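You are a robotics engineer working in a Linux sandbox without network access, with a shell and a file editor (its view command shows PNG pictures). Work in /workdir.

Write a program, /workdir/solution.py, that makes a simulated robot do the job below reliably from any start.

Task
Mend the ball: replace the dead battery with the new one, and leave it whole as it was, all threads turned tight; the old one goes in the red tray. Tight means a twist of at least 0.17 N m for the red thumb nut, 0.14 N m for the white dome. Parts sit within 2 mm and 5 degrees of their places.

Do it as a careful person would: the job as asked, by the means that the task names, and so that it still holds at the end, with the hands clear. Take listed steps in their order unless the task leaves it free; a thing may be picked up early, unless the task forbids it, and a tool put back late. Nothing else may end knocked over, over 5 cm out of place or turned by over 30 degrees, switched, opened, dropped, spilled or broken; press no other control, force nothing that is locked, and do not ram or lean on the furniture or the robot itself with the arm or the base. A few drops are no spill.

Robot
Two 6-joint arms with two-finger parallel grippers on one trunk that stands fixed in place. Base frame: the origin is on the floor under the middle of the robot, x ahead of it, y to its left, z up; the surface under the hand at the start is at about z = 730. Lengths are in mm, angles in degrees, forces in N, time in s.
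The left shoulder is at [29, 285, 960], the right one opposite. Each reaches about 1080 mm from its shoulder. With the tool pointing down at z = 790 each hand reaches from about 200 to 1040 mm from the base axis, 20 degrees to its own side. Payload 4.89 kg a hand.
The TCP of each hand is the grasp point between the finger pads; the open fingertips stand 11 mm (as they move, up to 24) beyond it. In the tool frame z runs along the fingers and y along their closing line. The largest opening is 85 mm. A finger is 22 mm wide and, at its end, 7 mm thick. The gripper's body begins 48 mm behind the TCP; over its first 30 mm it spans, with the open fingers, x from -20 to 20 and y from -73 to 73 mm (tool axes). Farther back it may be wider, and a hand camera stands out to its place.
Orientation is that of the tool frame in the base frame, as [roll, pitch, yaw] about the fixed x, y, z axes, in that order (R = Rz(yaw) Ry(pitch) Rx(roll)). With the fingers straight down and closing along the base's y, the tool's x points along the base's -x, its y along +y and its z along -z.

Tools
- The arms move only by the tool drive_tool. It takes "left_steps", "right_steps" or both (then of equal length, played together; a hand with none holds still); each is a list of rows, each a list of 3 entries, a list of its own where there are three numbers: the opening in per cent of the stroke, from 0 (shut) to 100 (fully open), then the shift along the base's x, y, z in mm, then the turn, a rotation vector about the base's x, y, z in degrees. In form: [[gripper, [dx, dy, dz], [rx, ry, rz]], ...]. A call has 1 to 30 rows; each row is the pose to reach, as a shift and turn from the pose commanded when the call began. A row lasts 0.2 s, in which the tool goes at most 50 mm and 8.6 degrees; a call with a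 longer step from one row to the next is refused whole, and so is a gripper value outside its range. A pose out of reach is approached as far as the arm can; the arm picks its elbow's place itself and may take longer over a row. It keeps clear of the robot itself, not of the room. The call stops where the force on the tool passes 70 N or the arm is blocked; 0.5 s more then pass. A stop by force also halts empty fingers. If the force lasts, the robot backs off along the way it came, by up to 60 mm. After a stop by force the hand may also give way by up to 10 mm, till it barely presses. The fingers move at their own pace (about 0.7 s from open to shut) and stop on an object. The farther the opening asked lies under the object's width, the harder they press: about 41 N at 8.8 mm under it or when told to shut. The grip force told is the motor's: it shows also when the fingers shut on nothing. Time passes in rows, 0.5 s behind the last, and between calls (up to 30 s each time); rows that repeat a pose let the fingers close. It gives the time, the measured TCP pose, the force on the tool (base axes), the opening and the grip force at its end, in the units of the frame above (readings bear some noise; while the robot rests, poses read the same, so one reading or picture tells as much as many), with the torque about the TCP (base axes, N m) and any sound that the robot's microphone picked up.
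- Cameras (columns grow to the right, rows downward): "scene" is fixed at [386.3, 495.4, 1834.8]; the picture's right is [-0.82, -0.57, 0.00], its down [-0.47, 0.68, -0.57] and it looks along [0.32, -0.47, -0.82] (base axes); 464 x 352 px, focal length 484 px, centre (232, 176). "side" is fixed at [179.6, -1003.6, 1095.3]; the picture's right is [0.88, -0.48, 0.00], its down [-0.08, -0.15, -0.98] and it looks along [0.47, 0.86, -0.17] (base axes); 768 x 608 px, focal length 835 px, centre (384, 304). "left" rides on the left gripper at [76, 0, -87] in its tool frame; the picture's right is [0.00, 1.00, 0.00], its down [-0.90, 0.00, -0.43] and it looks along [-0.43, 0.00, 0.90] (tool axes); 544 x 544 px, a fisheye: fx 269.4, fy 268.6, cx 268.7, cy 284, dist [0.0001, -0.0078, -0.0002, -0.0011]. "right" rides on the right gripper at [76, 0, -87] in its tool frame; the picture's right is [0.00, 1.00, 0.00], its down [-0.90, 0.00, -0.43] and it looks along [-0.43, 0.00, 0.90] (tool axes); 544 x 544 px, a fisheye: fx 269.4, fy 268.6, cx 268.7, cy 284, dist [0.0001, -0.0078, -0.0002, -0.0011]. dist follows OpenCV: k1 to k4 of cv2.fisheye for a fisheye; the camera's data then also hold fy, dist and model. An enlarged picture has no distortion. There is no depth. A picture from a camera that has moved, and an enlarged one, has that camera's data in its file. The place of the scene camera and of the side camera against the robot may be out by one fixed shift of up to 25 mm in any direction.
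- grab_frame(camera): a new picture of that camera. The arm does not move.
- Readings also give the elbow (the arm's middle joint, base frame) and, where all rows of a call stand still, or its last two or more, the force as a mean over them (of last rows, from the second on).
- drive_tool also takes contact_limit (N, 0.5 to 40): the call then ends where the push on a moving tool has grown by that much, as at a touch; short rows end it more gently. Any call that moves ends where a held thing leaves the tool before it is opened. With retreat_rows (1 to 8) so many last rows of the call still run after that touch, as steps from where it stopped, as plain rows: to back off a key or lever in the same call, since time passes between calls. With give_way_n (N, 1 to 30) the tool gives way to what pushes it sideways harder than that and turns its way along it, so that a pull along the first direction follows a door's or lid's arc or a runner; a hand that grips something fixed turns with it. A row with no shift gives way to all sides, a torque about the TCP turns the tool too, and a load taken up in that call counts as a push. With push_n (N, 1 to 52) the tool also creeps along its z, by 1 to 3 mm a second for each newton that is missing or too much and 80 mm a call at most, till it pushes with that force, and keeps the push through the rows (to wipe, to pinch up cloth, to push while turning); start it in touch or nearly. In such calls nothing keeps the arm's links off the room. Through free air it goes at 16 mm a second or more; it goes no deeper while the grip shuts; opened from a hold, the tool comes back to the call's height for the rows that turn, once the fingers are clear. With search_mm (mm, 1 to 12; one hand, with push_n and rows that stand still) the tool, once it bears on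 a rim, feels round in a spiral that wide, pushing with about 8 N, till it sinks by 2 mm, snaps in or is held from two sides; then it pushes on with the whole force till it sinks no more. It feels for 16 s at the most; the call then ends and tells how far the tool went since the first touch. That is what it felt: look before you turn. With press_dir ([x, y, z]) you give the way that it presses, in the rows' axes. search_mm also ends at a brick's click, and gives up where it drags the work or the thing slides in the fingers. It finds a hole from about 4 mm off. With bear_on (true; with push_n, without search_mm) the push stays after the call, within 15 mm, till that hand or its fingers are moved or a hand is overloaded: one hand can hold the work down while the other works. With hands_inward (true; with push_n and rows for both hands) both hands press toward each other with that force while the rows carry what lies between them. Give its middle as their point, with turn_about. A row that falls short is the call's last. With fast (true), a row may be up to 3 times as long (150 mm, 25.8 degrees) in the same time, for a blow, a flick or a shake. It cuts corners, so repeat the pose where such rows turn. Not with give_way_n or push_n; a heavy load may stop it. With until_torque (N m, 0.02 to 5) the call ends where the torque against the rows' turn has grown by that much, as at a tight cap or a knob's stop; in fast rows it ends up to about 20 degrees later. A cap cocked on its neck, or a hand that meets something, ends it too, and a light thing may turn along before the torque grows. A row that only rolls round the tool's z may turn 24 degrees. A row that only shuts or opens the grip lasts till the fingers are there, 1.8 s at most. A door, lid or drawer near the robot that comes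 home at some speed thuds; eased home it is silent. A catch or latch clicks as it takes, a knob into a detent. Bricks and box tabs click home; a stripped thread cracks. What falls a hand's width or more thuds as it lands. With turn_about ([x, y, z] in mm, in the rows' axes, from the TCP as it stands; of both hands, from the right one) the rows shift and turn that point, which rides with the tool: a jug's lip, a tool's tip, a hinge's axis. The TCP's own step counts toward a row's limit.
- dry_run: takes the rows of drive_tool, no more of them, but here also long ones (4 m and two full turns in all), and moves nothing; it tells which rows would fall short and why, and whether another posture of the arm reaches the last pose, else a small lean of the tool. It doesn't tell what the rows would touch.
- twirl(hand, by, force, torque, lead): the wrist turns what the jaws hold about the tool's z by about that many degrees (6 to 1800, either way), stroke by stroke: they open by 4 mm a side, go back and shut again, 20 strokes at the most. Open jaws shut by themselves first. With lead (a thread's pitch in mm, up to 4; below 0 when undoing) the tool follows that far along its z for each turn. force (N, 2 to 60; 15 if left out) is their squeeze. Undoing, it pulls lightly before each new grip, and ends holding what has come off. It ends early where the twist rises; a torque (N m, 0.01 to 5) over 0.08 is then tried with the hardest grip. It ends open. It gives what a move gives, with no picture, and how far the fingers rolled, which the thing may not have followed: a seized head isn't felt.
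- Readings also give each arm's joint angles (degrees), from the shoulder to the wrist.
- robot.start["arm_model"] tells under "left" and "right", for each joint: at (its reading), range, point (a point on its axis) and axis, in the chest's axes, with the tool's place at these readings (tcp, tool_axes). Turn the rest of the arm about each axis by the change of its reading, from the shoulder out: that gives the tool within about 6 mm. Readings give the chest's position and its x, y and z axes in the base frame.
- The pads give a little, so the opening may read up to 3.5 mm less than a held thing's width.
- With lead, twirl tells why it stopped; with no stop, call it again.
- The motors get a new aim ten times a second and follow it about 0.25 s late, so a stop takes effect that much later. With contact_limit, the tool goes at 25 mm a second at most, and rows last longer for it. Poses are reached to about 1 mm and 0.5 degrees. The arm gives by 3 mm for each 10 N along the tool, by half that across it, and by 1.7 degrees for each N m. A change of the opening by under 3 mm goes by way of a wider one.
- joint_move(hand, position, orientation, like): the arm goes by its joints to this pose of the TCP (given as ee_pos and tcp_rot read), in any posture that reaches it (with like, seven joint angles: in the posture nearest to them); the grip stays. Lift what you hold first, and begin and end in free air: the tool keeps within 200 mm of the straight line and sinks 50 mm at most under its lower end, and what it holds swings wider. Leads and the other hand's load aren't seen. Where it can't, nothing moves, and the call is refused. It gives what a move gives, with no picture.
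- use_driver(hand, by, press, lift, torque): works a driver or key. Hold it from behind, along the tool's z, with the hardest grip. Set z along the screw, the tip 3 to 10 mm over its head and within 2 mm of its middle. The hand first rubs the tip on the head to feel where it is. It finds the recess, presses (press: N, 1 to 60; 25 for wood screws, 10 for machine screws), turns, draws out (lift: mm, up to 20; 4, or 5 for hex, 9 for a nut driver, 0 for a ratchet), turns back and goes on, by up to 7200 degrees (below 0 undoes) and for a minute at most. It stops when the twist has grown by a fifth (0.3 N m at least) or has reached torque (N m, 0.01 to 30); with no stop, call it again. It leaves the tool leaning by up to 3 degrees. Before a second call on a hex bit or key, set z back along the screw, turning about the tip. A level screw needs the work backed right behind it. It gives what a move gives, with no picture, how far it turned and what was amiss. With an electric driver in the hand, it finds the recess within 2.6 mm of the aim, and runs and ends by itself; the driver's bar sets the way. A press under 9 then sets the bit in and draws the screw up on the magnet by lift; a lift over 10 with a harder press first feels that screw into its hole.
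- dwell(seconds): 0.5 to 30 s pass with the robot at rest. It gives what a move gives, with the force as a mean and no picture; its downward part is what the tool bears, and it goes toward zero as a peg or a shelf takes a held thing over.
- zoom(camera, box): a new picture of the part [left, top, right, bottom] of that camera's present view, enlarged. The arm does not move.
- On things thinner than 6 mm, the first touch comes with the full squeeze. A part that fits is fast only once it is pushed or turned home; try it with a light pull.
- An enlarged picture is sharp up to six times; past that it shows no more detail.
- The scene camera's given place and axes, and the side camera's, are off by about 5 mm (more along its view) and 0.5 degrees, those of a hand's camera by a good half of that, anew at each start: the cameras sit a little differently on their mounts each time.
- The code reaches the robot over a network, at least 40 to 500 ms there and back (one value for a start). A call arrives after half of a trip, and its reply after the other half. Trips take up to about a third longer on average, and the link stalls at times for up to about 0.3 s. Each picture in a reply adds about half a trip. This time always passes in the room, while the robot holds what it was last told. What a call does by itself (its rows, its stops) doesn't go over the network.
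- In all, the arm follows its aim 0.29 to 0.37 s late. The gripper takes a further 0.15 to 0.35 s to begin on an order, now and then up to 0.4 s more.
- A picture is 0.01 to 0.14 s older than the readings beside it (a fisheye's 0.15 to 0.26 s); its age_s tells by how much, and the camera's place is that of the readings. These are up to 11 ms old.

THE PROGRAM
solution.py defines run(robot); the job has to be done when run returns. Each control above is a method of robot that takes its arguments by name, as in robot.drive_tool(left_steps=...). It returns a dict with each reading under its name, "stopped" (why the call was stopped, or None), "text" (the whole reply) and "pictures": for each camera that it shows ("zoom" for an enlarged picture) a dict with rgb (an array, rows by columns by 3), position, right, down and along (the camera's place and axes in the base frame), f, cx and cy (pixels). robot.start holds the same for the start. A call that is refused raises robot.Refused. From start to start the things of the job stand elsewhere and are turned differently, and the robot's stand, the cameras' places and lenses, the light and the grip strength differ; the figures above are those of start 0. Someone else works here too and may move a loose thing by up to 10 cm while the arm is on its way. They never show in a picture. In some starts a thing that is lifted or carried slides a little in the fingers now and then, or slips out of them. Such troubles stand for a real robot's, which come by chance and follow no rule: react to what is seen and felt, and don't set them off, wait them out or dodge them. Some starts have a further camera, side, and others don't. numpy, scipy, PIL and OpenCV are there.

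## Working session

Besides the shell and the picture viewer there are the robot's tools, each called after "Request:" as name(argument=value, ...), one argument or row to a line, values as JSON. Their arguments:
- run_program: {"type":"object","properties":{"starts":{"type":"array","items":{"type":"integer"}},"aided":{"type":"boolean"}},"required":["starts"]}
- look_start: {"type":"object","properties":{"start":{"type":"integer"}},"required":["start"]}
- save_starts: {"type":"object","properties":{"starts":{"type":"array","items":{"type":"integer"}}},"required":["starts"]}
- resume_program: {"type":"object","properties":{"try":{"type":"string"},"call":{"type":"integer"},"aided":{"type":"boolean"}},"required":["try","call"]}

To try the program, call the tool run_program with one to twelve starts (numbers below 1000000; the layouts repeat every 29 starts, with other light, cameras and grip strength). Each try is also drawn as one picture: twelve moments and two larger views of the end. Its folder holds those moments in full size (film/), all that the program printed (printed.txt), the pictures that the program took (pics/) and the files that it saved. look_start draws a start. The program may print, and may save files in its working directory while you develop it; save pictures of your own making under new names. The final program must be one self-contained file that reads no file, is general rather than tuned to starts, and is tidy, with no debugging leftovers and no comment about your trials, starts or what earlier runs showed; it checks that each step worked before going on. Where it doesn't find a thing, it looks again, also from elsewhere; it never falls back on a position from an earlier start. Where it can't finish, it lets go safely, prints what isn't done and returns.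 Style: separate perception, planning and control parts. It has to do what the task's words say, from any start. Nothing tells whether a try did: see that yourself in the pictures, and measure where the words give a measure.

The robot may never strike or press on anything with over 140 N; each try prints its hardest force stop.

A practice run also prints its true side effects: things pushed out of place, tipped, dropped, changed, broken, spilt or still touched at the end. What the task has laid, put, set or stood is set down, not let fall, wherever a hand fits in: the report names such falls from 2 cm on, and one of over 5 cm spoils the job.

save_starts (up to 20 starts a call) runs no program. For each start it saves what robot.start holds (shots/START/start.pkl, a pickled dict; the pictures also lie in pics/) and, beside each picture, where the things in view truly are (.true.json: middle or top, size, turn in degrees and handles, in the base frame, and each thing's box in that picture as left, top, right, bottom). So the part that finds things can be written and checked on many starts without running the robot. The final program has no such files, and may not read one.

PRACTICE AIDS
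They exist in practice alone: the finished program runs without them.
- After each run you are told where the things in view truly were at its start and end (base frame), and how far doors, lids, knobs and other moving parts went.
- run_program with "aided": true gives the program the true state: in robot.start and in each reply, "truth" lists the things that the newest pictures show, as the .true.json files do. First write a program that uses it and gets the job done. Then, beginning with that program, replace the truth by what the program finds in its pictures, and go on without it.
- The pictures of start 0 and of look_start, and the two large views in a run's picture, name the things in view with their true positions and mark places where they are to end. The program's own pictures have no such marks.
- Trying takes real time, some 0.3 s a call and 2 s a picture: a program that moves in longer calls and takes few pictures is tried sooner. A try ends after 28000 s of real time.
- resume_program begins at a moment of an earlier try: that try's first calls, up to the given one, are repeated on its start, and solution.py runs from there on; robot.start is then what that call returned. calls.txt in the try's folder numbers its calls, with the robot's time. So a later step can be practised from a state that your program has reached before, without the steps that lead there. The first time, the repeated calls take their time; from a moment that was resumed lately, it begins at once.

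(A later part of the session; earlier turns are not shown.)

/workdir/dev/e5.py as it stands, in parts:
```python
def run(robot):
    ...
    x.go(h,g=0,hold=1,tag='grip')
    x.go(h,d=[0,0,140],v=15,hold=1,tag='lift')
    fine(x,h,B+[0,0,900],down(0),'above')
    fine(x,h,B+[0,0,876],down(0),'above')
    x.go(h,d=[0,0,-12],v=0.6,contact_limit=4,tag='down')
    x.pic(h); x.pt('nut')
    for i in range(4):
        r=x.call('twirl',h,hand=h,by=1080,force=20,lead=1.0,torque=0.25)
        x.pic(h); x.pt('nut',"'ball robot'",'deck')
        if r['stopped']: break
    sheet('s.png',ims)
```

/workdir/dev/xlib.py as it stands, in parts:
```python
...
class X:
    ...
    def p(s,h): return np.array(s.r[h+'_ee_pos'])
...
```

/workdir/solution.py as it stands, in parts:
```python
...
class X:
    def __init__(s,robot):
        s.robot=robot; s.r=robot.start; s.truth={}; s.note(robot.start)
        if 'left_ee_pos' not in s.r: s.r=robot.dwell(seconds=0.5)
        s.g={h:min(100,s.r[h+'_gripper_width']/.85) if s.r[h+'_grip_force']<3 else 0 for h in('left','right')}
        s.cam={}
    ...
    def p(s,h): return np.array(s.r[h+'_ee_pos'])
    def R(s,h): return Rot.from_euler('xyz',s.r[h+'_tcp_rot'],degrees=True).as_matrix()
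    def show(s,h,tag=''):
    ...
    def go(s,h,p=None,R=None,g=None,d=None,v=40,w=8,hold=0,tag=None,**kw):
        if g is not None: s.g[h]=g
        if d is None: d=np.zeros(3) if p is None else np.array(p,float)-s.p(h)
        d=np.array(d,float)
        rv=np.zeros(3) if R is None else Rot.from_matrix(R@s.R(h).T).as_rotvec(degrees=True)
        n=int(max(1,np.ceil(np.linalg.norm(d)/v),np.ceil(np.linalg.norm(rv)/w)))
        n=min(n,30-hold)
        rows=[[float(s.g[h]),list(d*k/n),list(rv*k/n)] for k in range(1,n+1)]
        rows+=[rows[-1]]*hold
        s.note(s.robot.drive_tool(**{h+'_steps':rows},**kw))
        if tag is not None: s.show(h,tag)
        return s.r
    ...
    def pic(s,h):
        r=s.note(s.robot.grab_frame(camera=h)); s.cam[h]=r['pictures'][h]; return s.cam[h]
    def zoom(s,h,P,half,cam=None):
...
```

```bash
cd /workdir/dev; df -h /workdir | tail -1; cat > cam0.py <<'E'
import numpy as np, cv2, pickle, json, glob
from scipy.spatial.transform import Rotation
class View:
    def __init__(s,p):
        s.rgb=p['rgb']; s.position=np.array(p['position'],float); s.axes=np.array([p['right'],p['down'],p['along']],float)
        s.f=np.array([p['f'],p.get('fy',p['f'])]); s.c=np.array([p['cx'],p['cy']]); s.dist=p.get('dist') if p.get('model')=='fisheye' else None
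    def project(s,P):
        d=(np.asarray(P,float)-s.position)@s.axes.T
        if s.dist is None: return s.c+s.f*d[...,:2]/d[...,2:]
        r=np.linalg.norm(d[...,:2],axis=-1,keepdims=True); t=np.arctan2(r,d[...,2:]); k=s.dist
        return s.c+s.f*d[...,:2]/np.maximum(r,1e-9)*t*(1+k[0]*t**2+k[1]*t**4+k[2]*t**6+k[3]*t**8)
def truth(s):
    th={}
    for f in glob.glob(f'/workdir/shots/{s}/pics/*.true.json'):
        for t in json.load(open(f))['things']: th[t['name']]=t
    return th
E
cat > /tmp/m.py <<'E'
import sys; sys.path.insert(0,'/workdir/dev')
from cam0 import *
rows=[]
for s in (0,15,20,8):
    st=pickle.load(open(f'/workdir/shots/{s}/start.pkl','rb')); b=truth(s)['white dome']['centre']
    row=[]
    for c in ('left','right','scene'):
        v=View(st['pictures'][c])
        X,Y=np.meshgrid(np.arange(b[0]+250,b[0]-300,-2.),np.arange(b[1]+500,b[1]-500,-2.),indexing='ij')
        uv=v.project(np.stack([X,Y,0*X+730],-1)).astype(np.float32)
        m=cv2.remap(v.rgb,uv[...,0],uv[...,1],cv2.INTER_LINEAR)
        m[25::50,::4]=0; m[::4,::50]=0
        row.append(m)
    rows.append(np.hstack(row))
cv2.imwrite('/tmp/v/a.png',np.vstack(rows)[...,::-1])
E
python3 /tmp/m.py
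```

```text
/dev/vda        252G  1.6G   80G   2% /
```

View /tmp/v/a.png

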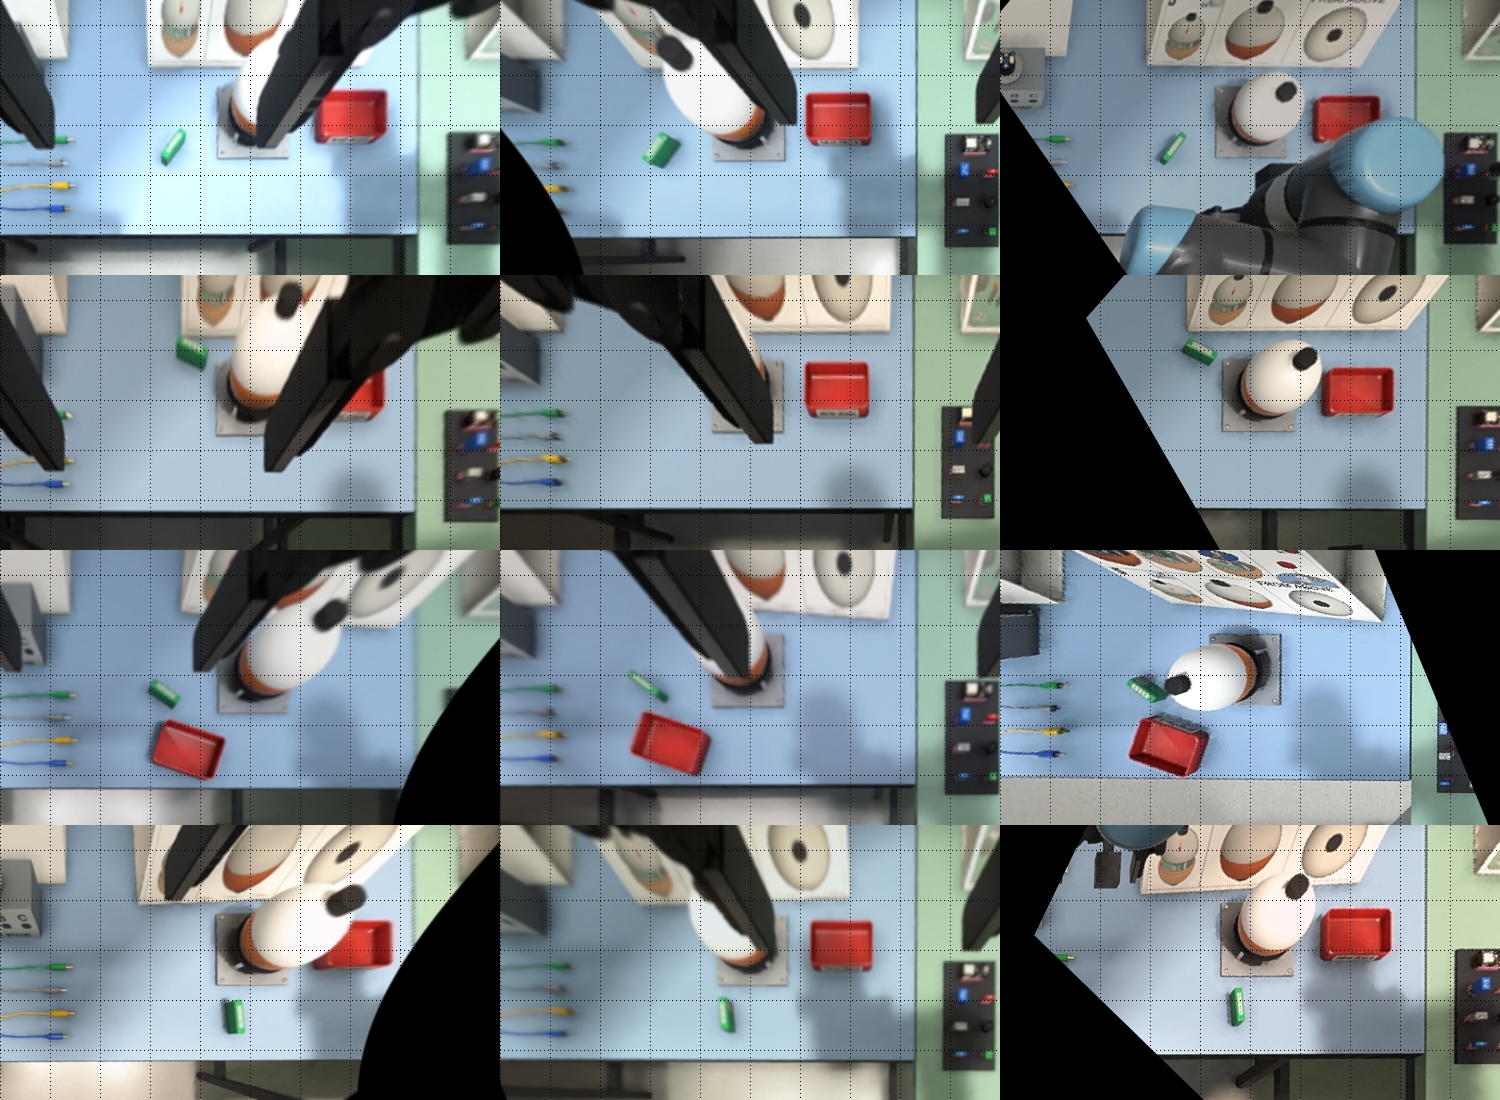

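```bash
cd /workdir/dev; cat > aided.py <<'E'
import numpy as np, cv2, pickle
from scipy.spatial.transform import Rotation
np.set_printoptions(precision=1,suppress=True,linewidth=200)
DOWN=np.diag([-1.,1,-1])
def rot(h,p=0): return Rotation.from_euler('yz',[p,h],degrees=True).as_matrix()@DOWN
def wrap(a): return (a+180)%360-180
class Slipped(Exception): pass
NAMES=['white dome','red thumb nut','electronics deck','dead battery','new battery','red tray']
class Link:
    def __init__(s,robot):
        s.robot=robot; s.r=robot.start; s.truth={}; s.held={}; s.rel={}; s.shots=[]; s.n=0; s.note(robot.start,'start')
    def call(s,name,**kw):
        s.n+=1; return s.note(getattr(s.robot,name)(**kw),name)
    def note(s,r,name):
        if 'left_ee_pos' in r: s.r=r
        if r.get('stopped') and 'as much as was asked' not in r['stopped']: print('  #',s.n,name,'STOP',r['stopped'][:200])
        extra=[l for l in r['text'].split('\n') if 'sound' in l or 'heard' in l]
        if extra: print('  #',s.n,extra)
        for t in r.get('truth') or []:
            n=t['name']
            if n in NAMES:
                o=s.truth.get(n); hand=s.held.get(n)
                if hand:
                    R=Rotation.from_euler('xyz',s.r[hand+'_tcp_rot'],degrees=True)
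                    rel=np.r_[R.inv().apply(np.array(t['centre'])-s.r[hand+'_ee_pos']),wrap(t['yaw']-s.r[hand+'_tcp_rot'][2]),t['tilt']]
                    if n in s.rel:
                        d=rel-s.rel[n]; d[3]=wrap(d[3])
                        if np.abs(d[:3]).max()>1.6 or np.abs(d[3:]).max()>2: print('  #',s.n,'t',s.r['t'],'INHAND',n,'change',d,'tcp',s.r[hand+'_ee_pos'],'w',s.r[hand+'_gripper_width']); s.rel[n]=rel
                    else: s.rel[n]=rel
                elif o and (np.abs(np.subtract(o['centre'],t['centre'])).max()>3 or abs(o['tilt']-t['tilt'])>3) and name!='twirl':
                    print('  #',s.n,'t',s.r['t'],'MOVED',n,o['centre'],o['yaw'],'->',t['centre'],t['yaw'],t['tilt'],'L',s.r['left_ee_pos'],'R',s.r['right_ee_pos'])
            s.truth[n]=t
        return r
    def keep(s,tag,side,p):
        d={k:v for k,v in p.items() if k!='rgb'}; d['png']=cv2.imencode('.png',p['rgb'][...,::-1])[1]
        s.shots.append(dict(tag=tag,side=side,pic=d,call=s.n,truth=dict(s.truth),readings={k:v for k,v in s.r.items() if k not in('pictures','truth','text','arm_model')}))
class Hand:
    def __init__(s,L,side):
        s.L=L; s.side=side; s.aim=s.pos(); s.heading=0.; s.pitch=0.; s.opening=85.; s.load=None
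        s.hub=np.array([60,420 if side=='left' else -420.])
        p=L.robot.start['pictures'][side]; R=s.R()
        s.cp=R.T@(p['position']-s.aim); s.ca=np.array([p['right'],p['down'],p['along']])@R; s.cam=p
    def pos(s): return np.array(s.L.r[s.side+'_ee_pos'])
    def R(s): return Rotation.from_euler('xyz',s.L.r[s.side+'_tcp_rot'],degrees=True).as_matrix()
    def width(s): return s.L.r[s.side+'_gripper_width']
    def radius(s,p): return np.linalg.norm(np.asarray(p)[:2]-s.hub)
    def reach(s,z): return np.hypot(np.sqrt(815**2-(z-718)**2)+100,134)
    def clamp(s,p):
        p=np.array(p,float); r=s.radius(p); m=s.reach(p[2])-2
        if r>m: p[:2]=s.hub+(p[:2]-s.hub)*m/r
        return p
    def az(s,p):
        d=np.asarray(p)[:2]-s.hub
        return np.degrees(np.arctan2(d[1],d[0])+np.arcsin(134/np.hypot(*d))*(1 if s.side=='left' else -1))
    def fit(s,h,p): a=s.az(p); return a+wrap(h-a)
    def move(s,p=None,heading=None,pitch=None,opening=None,step=35,hold=0,**kw):
        p=s.aim if p is None else np.array(p,float); h=s.heading if heading is None else heading; q=s.pitch if pitch is None else pitch
        if opening is not None: s.opening=opening
        pure=np.linalg.norm(p-s.aim)<1e-6 and q==s.pitch==0
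        n=int(max(1,np.ceil(np.linalg.norm(p-s.aim)/step),np.ceil(np.hypot(h-s.heading,q-s.pitch)/(20 if pure else 8.3))))
        T=np.r_[np.arange(1,n+1)/n,np.ones(hold)]; a=np.r_[s.aim,s.heading,s.pitch]; b=np.r_[p,h,q]
        m=8 if pure and n>8 else (20 if abs(h-s.heading)>160 else 30)
        for i in range(0,len(T),m):
            W=a+np.outer(T[i:i+m],b-a); R0=rot(s.heading,s.pitch)
            rows=[[min(100,s.opening/.85),list(w[:3]-s.aim),list(Rotation.from_matrix(rot(*w[3:])@R0.T).as_rotvec(degrees=True))] for w in W]
            r=s.L.call('drive_tool',**{s.side+'_steps':rows},**kw)
            if r['stopped']:
                d=W[-1,:3]-s.aim
                if 'as much as was asked' in r['stopped'] and d@d>0: s.aim=s.aim+d*((s.pos()-s.aim)@d)/(d@d)
                else: s.sync()
            else: s.aim=W[-1,:3]; s.heading,s.pitch=W[-1,3:]
            if s.load and (s.width()<8 or (r['stopped'] and 'as much as was asked' not in r['stopped'])):
                n=s.load; s.L.held.pop(n,None); s.load=None; print('   lost',n,'w',s.width(),s.pos()); raise Slipped(n)
            if r['stopped']: return True
        if hold>=2 and not kw: s.aim=s.aim+0.2*(s.pos()-s.aim)
        return False
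    def sync(s):
        s.aim=s.pos(); s.heading=s.fit(s.L.r[s.side+'_tcp_rot'][2]-180,s.aim)
    def pic(s,tag):
        s.L.keep(tag,s.side,s.L.call('grab_frame',camera=s.side)['pictures'][s.side])
    def zoom(s,tag,P,radius):
        R=s.R(); d=s.ca@(R.T@(np.asarray(P,float)-s.pos())-s.cp); r=np.hypot(*d[:2]); t=np.arctan2(r,d[2]); c=s.cam
        u=np.array([c['cx'],c['cy']])+c['f']*d[:2]/r*t; half=max(40,c['f']*radius/np.linalg.norm(d))
        b=np.clip(np.r_[u-half,u+half],0,544).astype(int)
        s.L.keep(tag,s.side,s.L.call('zoom',camera=s.side,box=[int(v) for v in b])['pictures']['zoom'])
    def travel(s,p,heading=None,opening=None,z=None,hold=2):
        z=z or 905
        if s.aim[2]<z-1: s.move(s.clamp([*s.aim[:2],z]),step=20)
        s.move(s.clamp([p[0],p[1],max(z,p[2])]),heading,0,opening,hold=hold if p[2]>=z else 0)
        if p[2]<z: s.move(s.clamp(p),step=25,hold=hold)
    def twirl(s,**kw):
        r=s.L.call('twirl',hand=s.side,**kw); s.sync(); s.opening=0 if r[s.side+'_grip_force']>5 else s.width()
        print('  twirl',kw,'->',r.get('fingers rolled'),(r['stopped'] or '')[:50],s.pos()); return r
    def take(s,n): s.load=n; s.L.held[n]=s.side; s.L.rel.pop(n,None)
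    def release(s,o): s.L.held.pop(s.load,None); s.load=None; s.move(opening=o,hold=1)
# tcp over centre, opening, radius, foot under centre
P={'white dome':(47.5,50,70,37),'red thumb nut':(20.5,42,30,6),'electronics deck':(21,34,60,8),'dead battery':(27,26,50,14),'new battery':(27,36,50,14)}
class Job:
    def __init__(s,robot):
        s.L=Link(robot); s.H=[Hand(s.L,'left'),Hand(s.L,'right')]; s.T=s.L.truth
    def c(s,n): return np.array(s.T[n]['centre'],float)
    def home(s,h): h.travel([560,330 if h.side=='left' else -330,1000],0,hold=0)
    def use(s,h):
        for o in s.H:
            if o is not h and abs(o.aim[0]-560)>5: s.home(o)
        return h
    def pick(s,h,n,heading=None):
        s.use(h); dz,o,rad,_=P[n]; h.pic('far '+n)
        for attempt in range(4):
            c=s.c(n); t=s.T[n]
            if t['tilt']>10: raise RuntimeError(f'{n} toppled {t}')
            hd=0
            if 'battery' in n or 'deck' in n:
                y=t['yaw']+(90 if 'deck' in n else 0)
                hd=min([h.fit(y,c),h.fit(y+180,c)],key=lambda a:abs(a-h.az(c)))
            h.travel(c+[0,0,dz+65],hd,o+20); h.pic('hover '+n); h.zoom('hover '+n,c,rad)
            if np.linalg.norm(s.c(n)-c)>4: continue
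            h.move(h.clamp(c+[0,0,dz+30]),opening=o)
            h.move(c+[0,0,dz],step=4,hold=1,contact_limit=8)
            h.move(opening=0,hold=1)
            if h.width()>10: h.take(n); h.zoom('gripped '+n,c,rad); return
            print('  missed',n); h.move(opening=o+20,hold=1); h.move(h.aim+[0,0,60]); h.pic('missed '+n)
        raise RuntimeError('no grip '+n)
    def lift(s,h,dz):
        h.move(h.clamp(h.aim+[0,0,dz]),step=5)
    def spot(s,n,hands):
        B=s.B; best=None; r=P[n][2]
        for x in np.arange(-220+r,-70-r+41,10):
            for y in np.arange(-330+r,330-r,10):
                p=B[:2]+[x,y]
                if max(abs(x),abs(y))<70+r or any(h.radius(p)>880 for h in hands): continue
                if any(np.linalg.norm(s.c(m)[:2]-p)<r+(P[m][2] if m in P else 75)+10 for m in NAMES if m in s.T and m!=n and s.c(m)[2]<780): continue
                k=np.hypot(x,y)+(150 if abs(y)<90 and 'dome' in n else 0)
                if best is None or k<best[0]: best=(k,p)
        return best[1]
    def setdown(s,h,n,xy,heading=None,z=730,top=None):
        dz,o,rad,foot=P[n]
        h.travel([*xy,z+foot+dz+14],heading,z=top)
        h.zoom('carried '+n,s.c(n),rad)
        t=h.move(h.aim-[0,0,22],step=1.5,contact_limit=4); h.release(o)
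        h.move(h.clamp(h.aim+[0,0,65]),step=15,hold=2); h.zoom('parked '+n,s.c(n),rad); print('  set',n,t,s.T[n]['centre'],s.T[n]['yaw'])
    def retry(s,f,n):
        for i in range(4):
            try: return f(i)
            except Slipped:
                for h in s.H:
                    if h.aim[0]>570:
                        h.pic('slip0 '+n); h.move(opening=85,hold=2); h.move(h.clamp([*h.aim[:2],max(h.aim[2],920)]),hold=2); h.pic('slip '+n)
                print('  after slip',s.T[n])
        raise RuntimeError('slips')
    def unscrew(s,h,n,lead,lift,top):
        def f(i):
            s.pick(h,n)
            if i==0:
                s.L.held.pop(n); h.load=None
                for k in range(4):
                    r=h.twirl(by=-1440,force=30,lead=-lead)
                    if r[h.side+'_grip_force']>5: break
                h.take(n); h.zoom('off '+n,s.c(n),P[n][2])
            s.lift(h,lift); s.setdown(h,n,s.spot(n,[h]),h.heading,top=top)
        s.retry(f,n)
    def above(s,h,n,goal,yaw,dz,top=None):
        for k in range(2):
            hd=h.heading if yaw is None else h.fit(h.heading+wrap(yaw-s.T[n]['yaw']),goal)
            off=rot(hd)@h.R().T@(s.c(n)-h.pos())
            if k==0: h.travel(goal-off+[0,0,dz+12],hd,z=top); h.pic('above '+n)
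            else: h.move(goal-off+[0,0,dz],hd,hold=2)
            h.zoom('above '+n,s.c(n),P[n][2]*1.2)
    def insert(s,h,n,goal,yaw,dz,top=None):
        def f(i):
            s.pick(h,n); s.lift(h,20); s.above(h,n,goal,yaw,dz,top)
            t=h.move(h.aim-[0,0,dz+5],step=1.2,contact_limit=5)
            h.zoom('down '+n,s.c(n),P[n][2]*1.2); print('  in',n,t,s.T[n]['centre'],s.T[n]['yaw'],s.T[n]['tilt'],'goal',goal,yaw)
        s.retry(f,n)
    def screw(s,h,n,lead,torque):
        s.L.held.pop(n); h.load=None
        for k in range(4):
            if h.twirl(by=1440,force=20,lead=lead,torque=torque)['stopped']: break
        h.move(h.clamp(h.aim+[0,0,35]),step=10,hold=2); h.zoom('tight '+n,s.c(n),70); print('  tight',s.T[n])
    def able(s,*ps): return [h for h in sorted(s.H,key=lambda h:max(h.radius(p) for p in ps)) if all(h.radius(p)<892 for p in ps)]
    def near(s,p): return min(s.H,key=lambda h:h.radius(p))
    def run(s):
        for h in s.H:
            h.move([600,200 if h.side=='left' else -200,1050],hold=2)
        for h in s.H: h.pic('survey')
        for h in s.H: s.home(h)
        s.B=B=s.c('white dome'); B[2]=0; w=s.near(B)
        for h in sorted(s.H,key=lambda h:h is w):
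            s.use(h); a=h.az(B)
            for k,(dh,z) in enumerate([(0,950),(120,910),(-120,910),(0,905)]):
                h.travel(h.clamp(B+[0,0,z]),a+dh); h.zoom('calib',B+[0,0,866],32)
                if k<2: h.pic('calib')
        s.unscrew(w,'white dome',3,45,935)
        w.travel(w.clamp(B+[30,0,900]),0,85); w.pic('open'); w.zoom('open',B+[0,0,820],70)
        s.unscrew(w,'red thumb nut',1,15,None)
        n='electronics deck'
        def f(i): s.pick(w,n); s.lift(w,32); s.setdown(w,n,s.spot(n,[w]),w.heading)
        s.retry(f,n)
        w.travel(w.clamp(B+[30,0,900]),0,85); w.zoom('bare',B+[0,0,815],70)
        n='dead battery'; C=s.c(n); yaw=s.T[n]['yaw']; dyaw=s.T['ball robot']['yaw']
        def f(i):
            hs=s.able(s.c(n),s.c('red tray'))
            if not hs:
                h=s.near(s.c(n)); s.pick(h,n); s.lift(h,20); s.setdown(h,n,s.spot(n,s.H),h.heading); hs=s.able(s.c(n),s.c('red tray'))
            h=hs[0]; s.pick(h,n); s.lift(h,20)
            for k in range(2):
                t=s.c('red tray'); hd=min([h.fit(s.T['red tray']['yaw']+q,t) for q in(0,180)],key=lambda a:abs(a-h.heading))
                h.travel([*t[:2],840],hd); h.pic('tray')
                if np.linalg.norm(s.c('red tray')-t)<5: break
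            s.setdown(h,n,t[:2],z=734,top=840)
        s.retry(f,n)
        s.use(w).travel(w.clamp(B+[30,0,900]),0,85); w.zoom('empty',B+[0,0,810],70)
        n='new battery'
        if not s.able(s.c(n),C):
            def f(i): h=s.near(s.c(n)); s.pick(h,n); s.lift(h,20); s.setdown(h,n,s.spot(n,s.H),h.heading)
            s.retry(f,n)
        h=s.able(s.c(n),C)[0]; s.insert(h,n,C,yaw,16); h.release(26); h.move(h.clamp(h.aim+[0,0,65]),step=12,hold=2); h.zoom('seated '+n,C,60)
        n='electronics deck'; s.insert(w,n,B+[0,0,828],dyaw,28); w.release(34); w.move(w.clamp(w.aim+[0,0,50]),step=12,hold=2); w.zoom('seated '+n,B+[0,0,825],60)
        n='red thumb nut'; s.insert(w,n,B+[0,0,848],None,9); s.screw(w,n,1,.25)
        n='white dome'; s.insert(w,n,B+[0,0,839],None,14,935); s.screw(w,n,3,.22)
        s.home(w)
def run(robot):
    j=Job(robot)
    try: j.run()
    except (RuntimeError,KeyError,robot.Refused) as e:
        import traceback; traceback.print_exc(); print('FAILED',repr(e))
    finally: pickle.dump(j.L.shots,open('shots.pkl','wb'))
    print('\n'*3+' '*1500+'.')
E
cp aided.py ../solution.py
```

```text
(no output)
```

Request:
run_program(
  starts=[1,4],
  aided=true,
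)

```text
start 1: the program ran to its end; ended at 814 s after 219 calls; force stops 0; side effects: none; picture: runs/012_start1/film.png
truly, at the start (base frame, mm): new battery middle [696.0, 229.0, 744.0], turned 46.0 degrees; white dome middle [771.0, 40.0, 836.0], turned -90.0 degrees; ball scrap top [771.0, -140.0, 734.0], turned -90.0 degrees; yellow plug middle [646.0, 409.0, 736.0], turned 90.0 degrees; grey plug middle [691.0, 424.0, 736.0], turned -90.0 degrees; blue plug middle [601.0, 419.0, 736.0], turned 90.0 degrees; green plug middle [736.0, 413.0, 736.0], turned 90.0 degrees; blue blade fuse middle [560.0, -368.0, 749.0], turned 0.0 degrees; grey terminal plug middle [612.0, -368.0, 748.0], turned -90.0 degrees; plug-in relay middle [668.0, -368.0, 752.0], turned 0.0 degrees; red tray middle [771.0, -140.0, 744.0], turned -90.0 degrees; green terminal plug middle [558.0, -422.0, 748.0], turned -90.0 degrees; round buzzer middle [614.0, -422.0, 749.0], turned -90.0 degrees; kitting plate middle [641.0, -395.0, 738.0], turned -90.0 degrees; ball robot middle [771.0, 40.0, 790.0], turned -90.0 degrees; red blade fuse middle [668.0, -422.0, 749.0], turned 0.0 degrees
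truly, at the end (base frame, mm): new battery middle [743.0, 39.0, 805.0], turned -88.0 degrees; white dome middle [771.0, 40.0, 836.0], turned 38.0 degrees; dead battery middle [771.0, -140.0, 748.0], turned -90.0 degrees; ball scrap top [771.0, -140.0, 734.0], turned -90.0 degrees; blue blade fuse middle [560.0, -368.0, 749.0], turned 0.0 degrees; grey terminal plug middle [612.0, -368.0, 748.0], turned -90.0 degrees; green terminal plug middle [558.0, -422.0, 748.0], turned -90.0 degrees; plug-in relay middle [668.0, -368.0, 752.0], turned 0.0 degrees; round buzzer middle [614.0, -422.0, 749.0], turned -90.0 degrees; blue plug middle [601.0, 419.0, 736.0], turned 90.0 degrees; red blade fuse middle [668.0, -422.0, 749.0], turned 0.0 degrees; kitting plate middle [641.0, -395.0, 738.0], turned -90.0 degrees; yellow plug middle [646.0, 409.0, 736.0], turned 90.0 degrees; radio controller middle [723.0, -395.0, 747.0], turned -90.0 degrees; grey plug middle [691.0, 424.0, 736.0], turned -90.0 degrees; green plug middle [736.0, 413.0, 736.0], turned 90.0 degrees
.  40. 848.] None
  twirl {'by': 1440, 'force': 20, 'lead': 1, 'torque': 0.25} -> 1070.0  [770.4  40.  863.4]
  twirl {'by': 1440, 'force': 20, 'lead': 1, 'torque': 0.25} -> 900.0  [770.4  39.7 862.4]
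  # 193 twirl STOP the twist at the wrist rose to the torque asked for
  twirl {'by': 1440, 'force': 20, 'lead': 1, 'torque': 0.25} -> 203.0 the twist at the wrist rose to the torque asked fo [770.   40.3 861.6]
  tight {'name': 'red thumb nut', 'centre': [771.0, 40.0, 842.0], 'size': [25.0, 24.0, 12.0], 'yaw': 5.0, 'tilt': 0, 'foot_top_z': [836.0, 848.0]}
  in white dome True [772.0, 40.0, 839.0] 39.0 0 goal [771.  40. 839.] None
  # 216 twirl STOP the twist at the wrist rose to the torque asked for
  twirl {'by': 1440, 'force': 20, 'lead': 3, 'torque': 0.22} -> 357.0 the twist at the wrist rose to the torque asked fo [770.6  40.  885.3]
  tight {'name': 'white dome', 'centre': [771.0, 40.0, 836.0], 'size': [121.0, 121.0, 74.0], 'yaw': 38.0, 'tilt': 0, 'foot_top_z': [799.0, 873.0]}



                                                                                                                                                                                                                                                                                                                                                                                                                                                                                                                                                                                                                                                                                                                                                                                                                                                                                                                                                                                                                                                                                                                                                                                                                                                                                                                                                                                                                                                                                                                                                            .

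start 4: the program ran to its end; ended at 867 s after 240 calls; force stops 0; side effects: none; picture: runs/012_start4/film.png
truly, at the start (base frame, mm): new battery middle [852.0, 116.0, 744.0], turned -43.0 degrees; white dome middle [871.0, -60.0, 836.0], turned -90.0 degrees; ball scrap top [871.0, -240.0, 734.0], turned -90.0 degrees; blue blade fuse middle [660.0, -468.0, 749.0], turned 0.0 degrees; grey terminal plug middle [713.0, -468.0, 748.0], turned -90.0 degrees; plug-in relay middle [768.0, -468.0, 752.0], turned 0.0 degrees; round buzzer middle [714.0, -522.0, 749.0], turned -90.0 degrees; green terminal plug middle [659.0, -522.0, 748.0], turned -90.0 degrees; blue plug middle [701.0, 319.0, 736.0], turned 90.0 degrees; kitting plate middle [741.0, -495.0, 738.0], turned -90.0 degrees; red blade fuse middle [768.0, -522.0, 749.0], turned 0.0 degrees; radio controller middle [823.0, -495.0, 747.0], turned -90.0 degrees; red tray middle [871.0, -240.0, 744.0], turned -90.0 degrees; yellow plug middle [746.0, 309.0, 736.0], turned 90.0 degrees; grey plug middle [791.0, 324.0, 736.0], turned -90.0 degrees; ball robot middle [871.0, -60.0, 790.0], turned -90.0 degrees
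truly, at the end (base frame, mm): new battery middle [843.0, -61.0, 805.0], turned -89.0 degrees; electronics deck middle [871.0, -60.0, 828.0], turned -89.0 degrees; red thumb nut middle [871.0, -60.0, 842.0], turned 47.0 degrees; white dome middle [871.0, -60.0, 836.0], turned 83.0 degrees; dead battery middle [871.0, -240.0, 748.0], turned -90.0 degrees; ball scrap top [871.0, -240.0, 734.0], turned -90.0 degrees; blue plug middle [701.0, 319.0, 736.0], turned 90.0 degrees; blue blade fuse middle [660.0, -468.0, 749.0], turned 0.0 degrees; grey terminal plug middle [713.0, -468.0, 748.0], turned -90.0 degrees; yellow plug middle [746.0, 309.0, 736.0], turned 90.0 degrees; green terminal plug middle [659.0, -522.0, 748.0], turned -90.0 degrees; plug-in relay middle [768.0, -468.0, 752.0], turned 0.0 degrees; round buzzer middle [714.0, -522.0, 749.0], turned -90.0 degrees; grey plug middle [791.0, 324.0, 736.0], turned -90.0 degrees; kitting plate middle [741.0, -495.0, 738.0], turned -90.0 degrees; red blade fuse middle [768.0, -522.0, 749.0], turned 0.0 degrees
0. 848.] None
  twirl {'by': 1440, 'force': 20, 'lead': 1, 'torque': 0.25} -> 1040.0  [871.5 -59.5 867.6]
  twirl {'by': 1440, 'force': 20, 'lead': 1, 'torque': 0.25} -> 900.0  [870.2 -58.8 866. ]
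  # 214 twirl STOP the twist at the wrist rose to the torque asked for
  twirl {'by': 1440, 'force': 20, 'lead': 1, 'torque': 0.25} -> 230.0 the twist at the wrist rose to the torque asked fo [870.1 -58.7 865.8]
  tight {'name': 'red thumb nut', 'centre': [871.0, -59.0, 842.0], 'size': [25.0, 24.0, 12.0], 'yaw': 47.0, 'tilt': 0, 'foot_top_z': [836.0, 848.0]}
  in white dome True [871.0, -60.0, 839.0] 82.0 0 goal [871. -60. 839.] None
  # 237 twirl STOP the twist at the wrist rose to the torque asked for
  twirl {'by': 1440, 'force': 20, 'lead': 3, 'torque': 0.22} -> 350.0 the twist at the wrist rose to the torque asked fo [871.7 -59.8 883.9]
  tight {'name': 'white dome', 'centre': [871.0, -60.0, 836.0], 'size': [121.0, 121.0, 74.0], 'yaw': 83.0, 'tilt': 0, 'foot_top_z': [799.0, 873.0]}



                                                                                                                                                                                                                                                                                                                                                                                                                                                                                                                                                                                                                                                                                                                                                                                                                                                                                                                                                                                                                                                                                                                                                                                                                                                                                                                                                                                                                                                                                                                                                            .
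```

```bash
cd /workdir; for s in 1 4; do grep -v "^ *\.\?$" runs/012_start$s/printed.txt | cut -c1-170 | head -24; echo; done; du -sh runs/012_start1
```

```text
  # 38 twirl STOP it has come off its thread and is still held
  twirl {'by': -1440, 'force': 30, 'lead': -3} -> -491.0 it has come off its thread and is still held [770.8  40.3 892.6]
  set white dome True [630.0, -50.0, 767.0] 41.0
  twirl {'by': -1440, 'force': 30, 'lead': -1} -> -850.0  [769.6  39.2 865.7]
  twirl {'by': -1440, 'force': 30, 'lead': -1} -> -720.0  [771.4  39.7 868.4]
  # 64 twirl STOP it has come off its thread and is still held
  twirl {'by': -1440, 'force': 30, 'lead': -1} -> -720.0 it has come off its thread and is still held [771.5  40.6 875.9]
  set red thumb nut True [671.0, 59.0, 736.0] 40.0
  set electronics deck True [611.0, 140.0, 738.0] -89.0
  set dead battery True [771.0, -140.0, 748.0] -90.0
  in new battery True [743.0, 39.0, 805.0] -89.0 0 goal [743.  40. 805.] -89.0
  # 160 t 525.7 INHAND electronics deck change [ 0.  -0.3 -0.4  5.   0. ] tcp [771.4, 40.2, 905.4] w 18.1
  in electronics deck True [771.0, 40.0, 828.0] -89.0 0 goal [771.  40. 828.] -89.0
  # 183 t 562.8 INHAND red thumb nut change [-0.4  0.5 -3.1 -2.   1. ] tcp [770.2, 38.6, 904.0] w 23.5
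  in red thumb nut True [771.0, 40.0, 848.0] 36.0 0 goal [771.  40. 848.] None
  twirl {'by': 1440, 'force': 20, 'lead': 1, 'torque': 0.25} -> 1070.0  [770.4  40.  863.4]
  twirl {'by': 1440, 'force': 20, 'lead': 1, 'torque': 0.25} -> 900.0  [770.4  39.7 862.4]
  # 193 twirl STOP the twist at the wrist rose to the torque asked for
  twirl {'by': 1440, 'force': 20, 'lead': 1, 'torque': 0.25} -> 203.0 the twist at the wrist rose to the torque asked fo [770.   40.3 861.6]
  tight {'name': 'red thumb nut', 'centre': [771.0, 40.0, 842.0], 'size': [25.0, 24.0, 12.0], 'yaw': 5.0, 'tilt': 0, 'foot_top_z': [836.0, 848.0]}
  in white dome True [772.0, 40.0, 839.0] 39.0 0 goal [771.  40. 839.] None
  # 216 twirl STOP the twist at the wrist rose to the torque asked for
  twirl {'by': 1440, 'force': 20, 'lead': 3, 'torque': 0.22} -> 357.0 the twist at the wrist rose to the torque asked fo [770.6  40.  885.3]
  tight {'name': 'white dome', 'centre': [771.0, 40.0, 836.0], 'size': [121.0, 121.0, 74.0], 'yaw': 38.0, 'tilt': 0, 'foot_top_z': [799.0, 873.0]}

  # 38 twirl STOP it has come off its thread and is still held
  twirl {'by': -1440, 'force': 30, 'lead': -3} -> -531.0 it has come off its thread and is still held [870.4 -59.4 894.5]
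  set white dome True [731.0, -151.0, 767.0] 82.0
  twirl {'by': -1440, 'force': 30, 'lead': -1} -> -890.0  [871.8 -58.9 865.9]
  twirl {'by': -1440, 'force': 30, 'lead': -1} -> -720.0  [870.3 -60.2 868.2]
  # 65 twirl STOP it has come off its thread and is still held
  twirl {'by': -1440, 'force': 30, 'lead': -1} -> -720.0 it has come off its thread and is still held [871.1 -59.  875.4]
  set red thumb nut True [771.0, -40.0, 736.0] 79.0
  set electronics deck True [741.0, 60.0, 738.0] -89.0
  set dead battery True [871.0, -240.0, 748.0] -90.0
  set new battery True [702.0, 180.0, 744.0] -43.0
  in new battery True [843.0, -60.0, 805.0] -88.0 0 goal [843. -61. 805.] -88.0
  in electronics deck True [871.0, -59.0, 828.0] -89.0 0 goal [871. -60. 828.] -89.0
  # 210 t 621.4 INHAND red thumb nut change [ 0.2  1.   0.  -3.1 -2. ] tcp [871.6, -59.5, 868.7] w 24.0
  in red thumb nut True [871.0, -59.0, 848.0] 75.0 0 goal [871. -60. 848.] None
  twirl {'by': 1440, 'force': 20, 'lead': 1, 'torque': 0.25} -> 1040.0  [871.5 -59.5 867.6]
  twirl {'by': 1440, 'force': 20, 'lead': 1, 'torque': 0.25} -> 900.0  [870.2 -58.8 866. ]
  # 214 twirl STOP the twist at the wrist rose to the torque asked for
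  twirl {'by': 1440, 'force': 20, 'lead': 1, 'torque': 0.25} -> 230.0 the twist at the wrist rose to the torque asked fo [870.1 -58.7 865.8]
  tight {'name': 'red thumb nut', 'centre': [871.0, -59.0, 842.0], 'size': [25.0, 24.0, 12.0], 'yaw': 47.0, 'tilt': 0, 'foot_top_z': [836.0, 848.0]}
  in white dome True [871.0, -60.0, 839.0] 82.0 0 goal [871. -60. 839.] None
  # 237 twirl STOP the twist at the wrist rose to the torque asked for
  twirl {'by': 1440, 'force': 20, 'lead': 3, 'torque': 0.22} -> 350.0 the twist at the wrist rose to the torque asked fo [871.7 -59.8 883.9]
  tight {'name': 'white dome', 'centre': [871.0, -60.0, 836.0], 'size': [121.0, 121.0, 74.0], 'yaw': 83.0, 'tilt': 0, 'foot_top_z': [799.0, 873.0]}

61M	runs/012_start1
```

```bash
cd /workdir/dev; python3 - <<'E'
s=open('aided.py').read()
s=s.replace("import numpy as np, cv2, pickle\n","import numpy as np, cv2, pickle, builtins\nLOG=open('log.txt','w')\ndef print(*a): builtins.print(*a,file=LOG,flush=True)\n")
s=s.replace("    print('\\n'*3+' '*1500+'.')\n","").replace("traceback.print_exc()","print(traceback.format_exc())")
open('aided.py','w').write(s)
t=s+'''
def short(s):
    for h in s.H: h.move([600,200 if h.side=='left' else -200,1050],hold=2)
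    for h in s.H: h.pic('survey')
    for h in s.H: s.home(h)
    s.B=B=s.c('white dome'); B[2]=0; n='new battery'
    h=s.H[0]
    for k,(dh,z) in enumerate([(0,950),(120,910),(-120,910)]):
        h.travel(h.clamp(B+[0,0,z]),h.az(B)+dh); h.zoom('calib',B+[0,0,866],32)
    for k in range(2):
        def f(i):
            s.pick(h,n); s.lift(h,20); h.travel(h.clamp(B+[-100,-50,930]),h.az(B)+60); s.setdown(h,n,B[:2]+[-130,130+60*k],h.heading)
        s.retry(f,n)
Job.run=short
'''
open('../solution.py','w').write(t)
E
```

```text
(no output)
```

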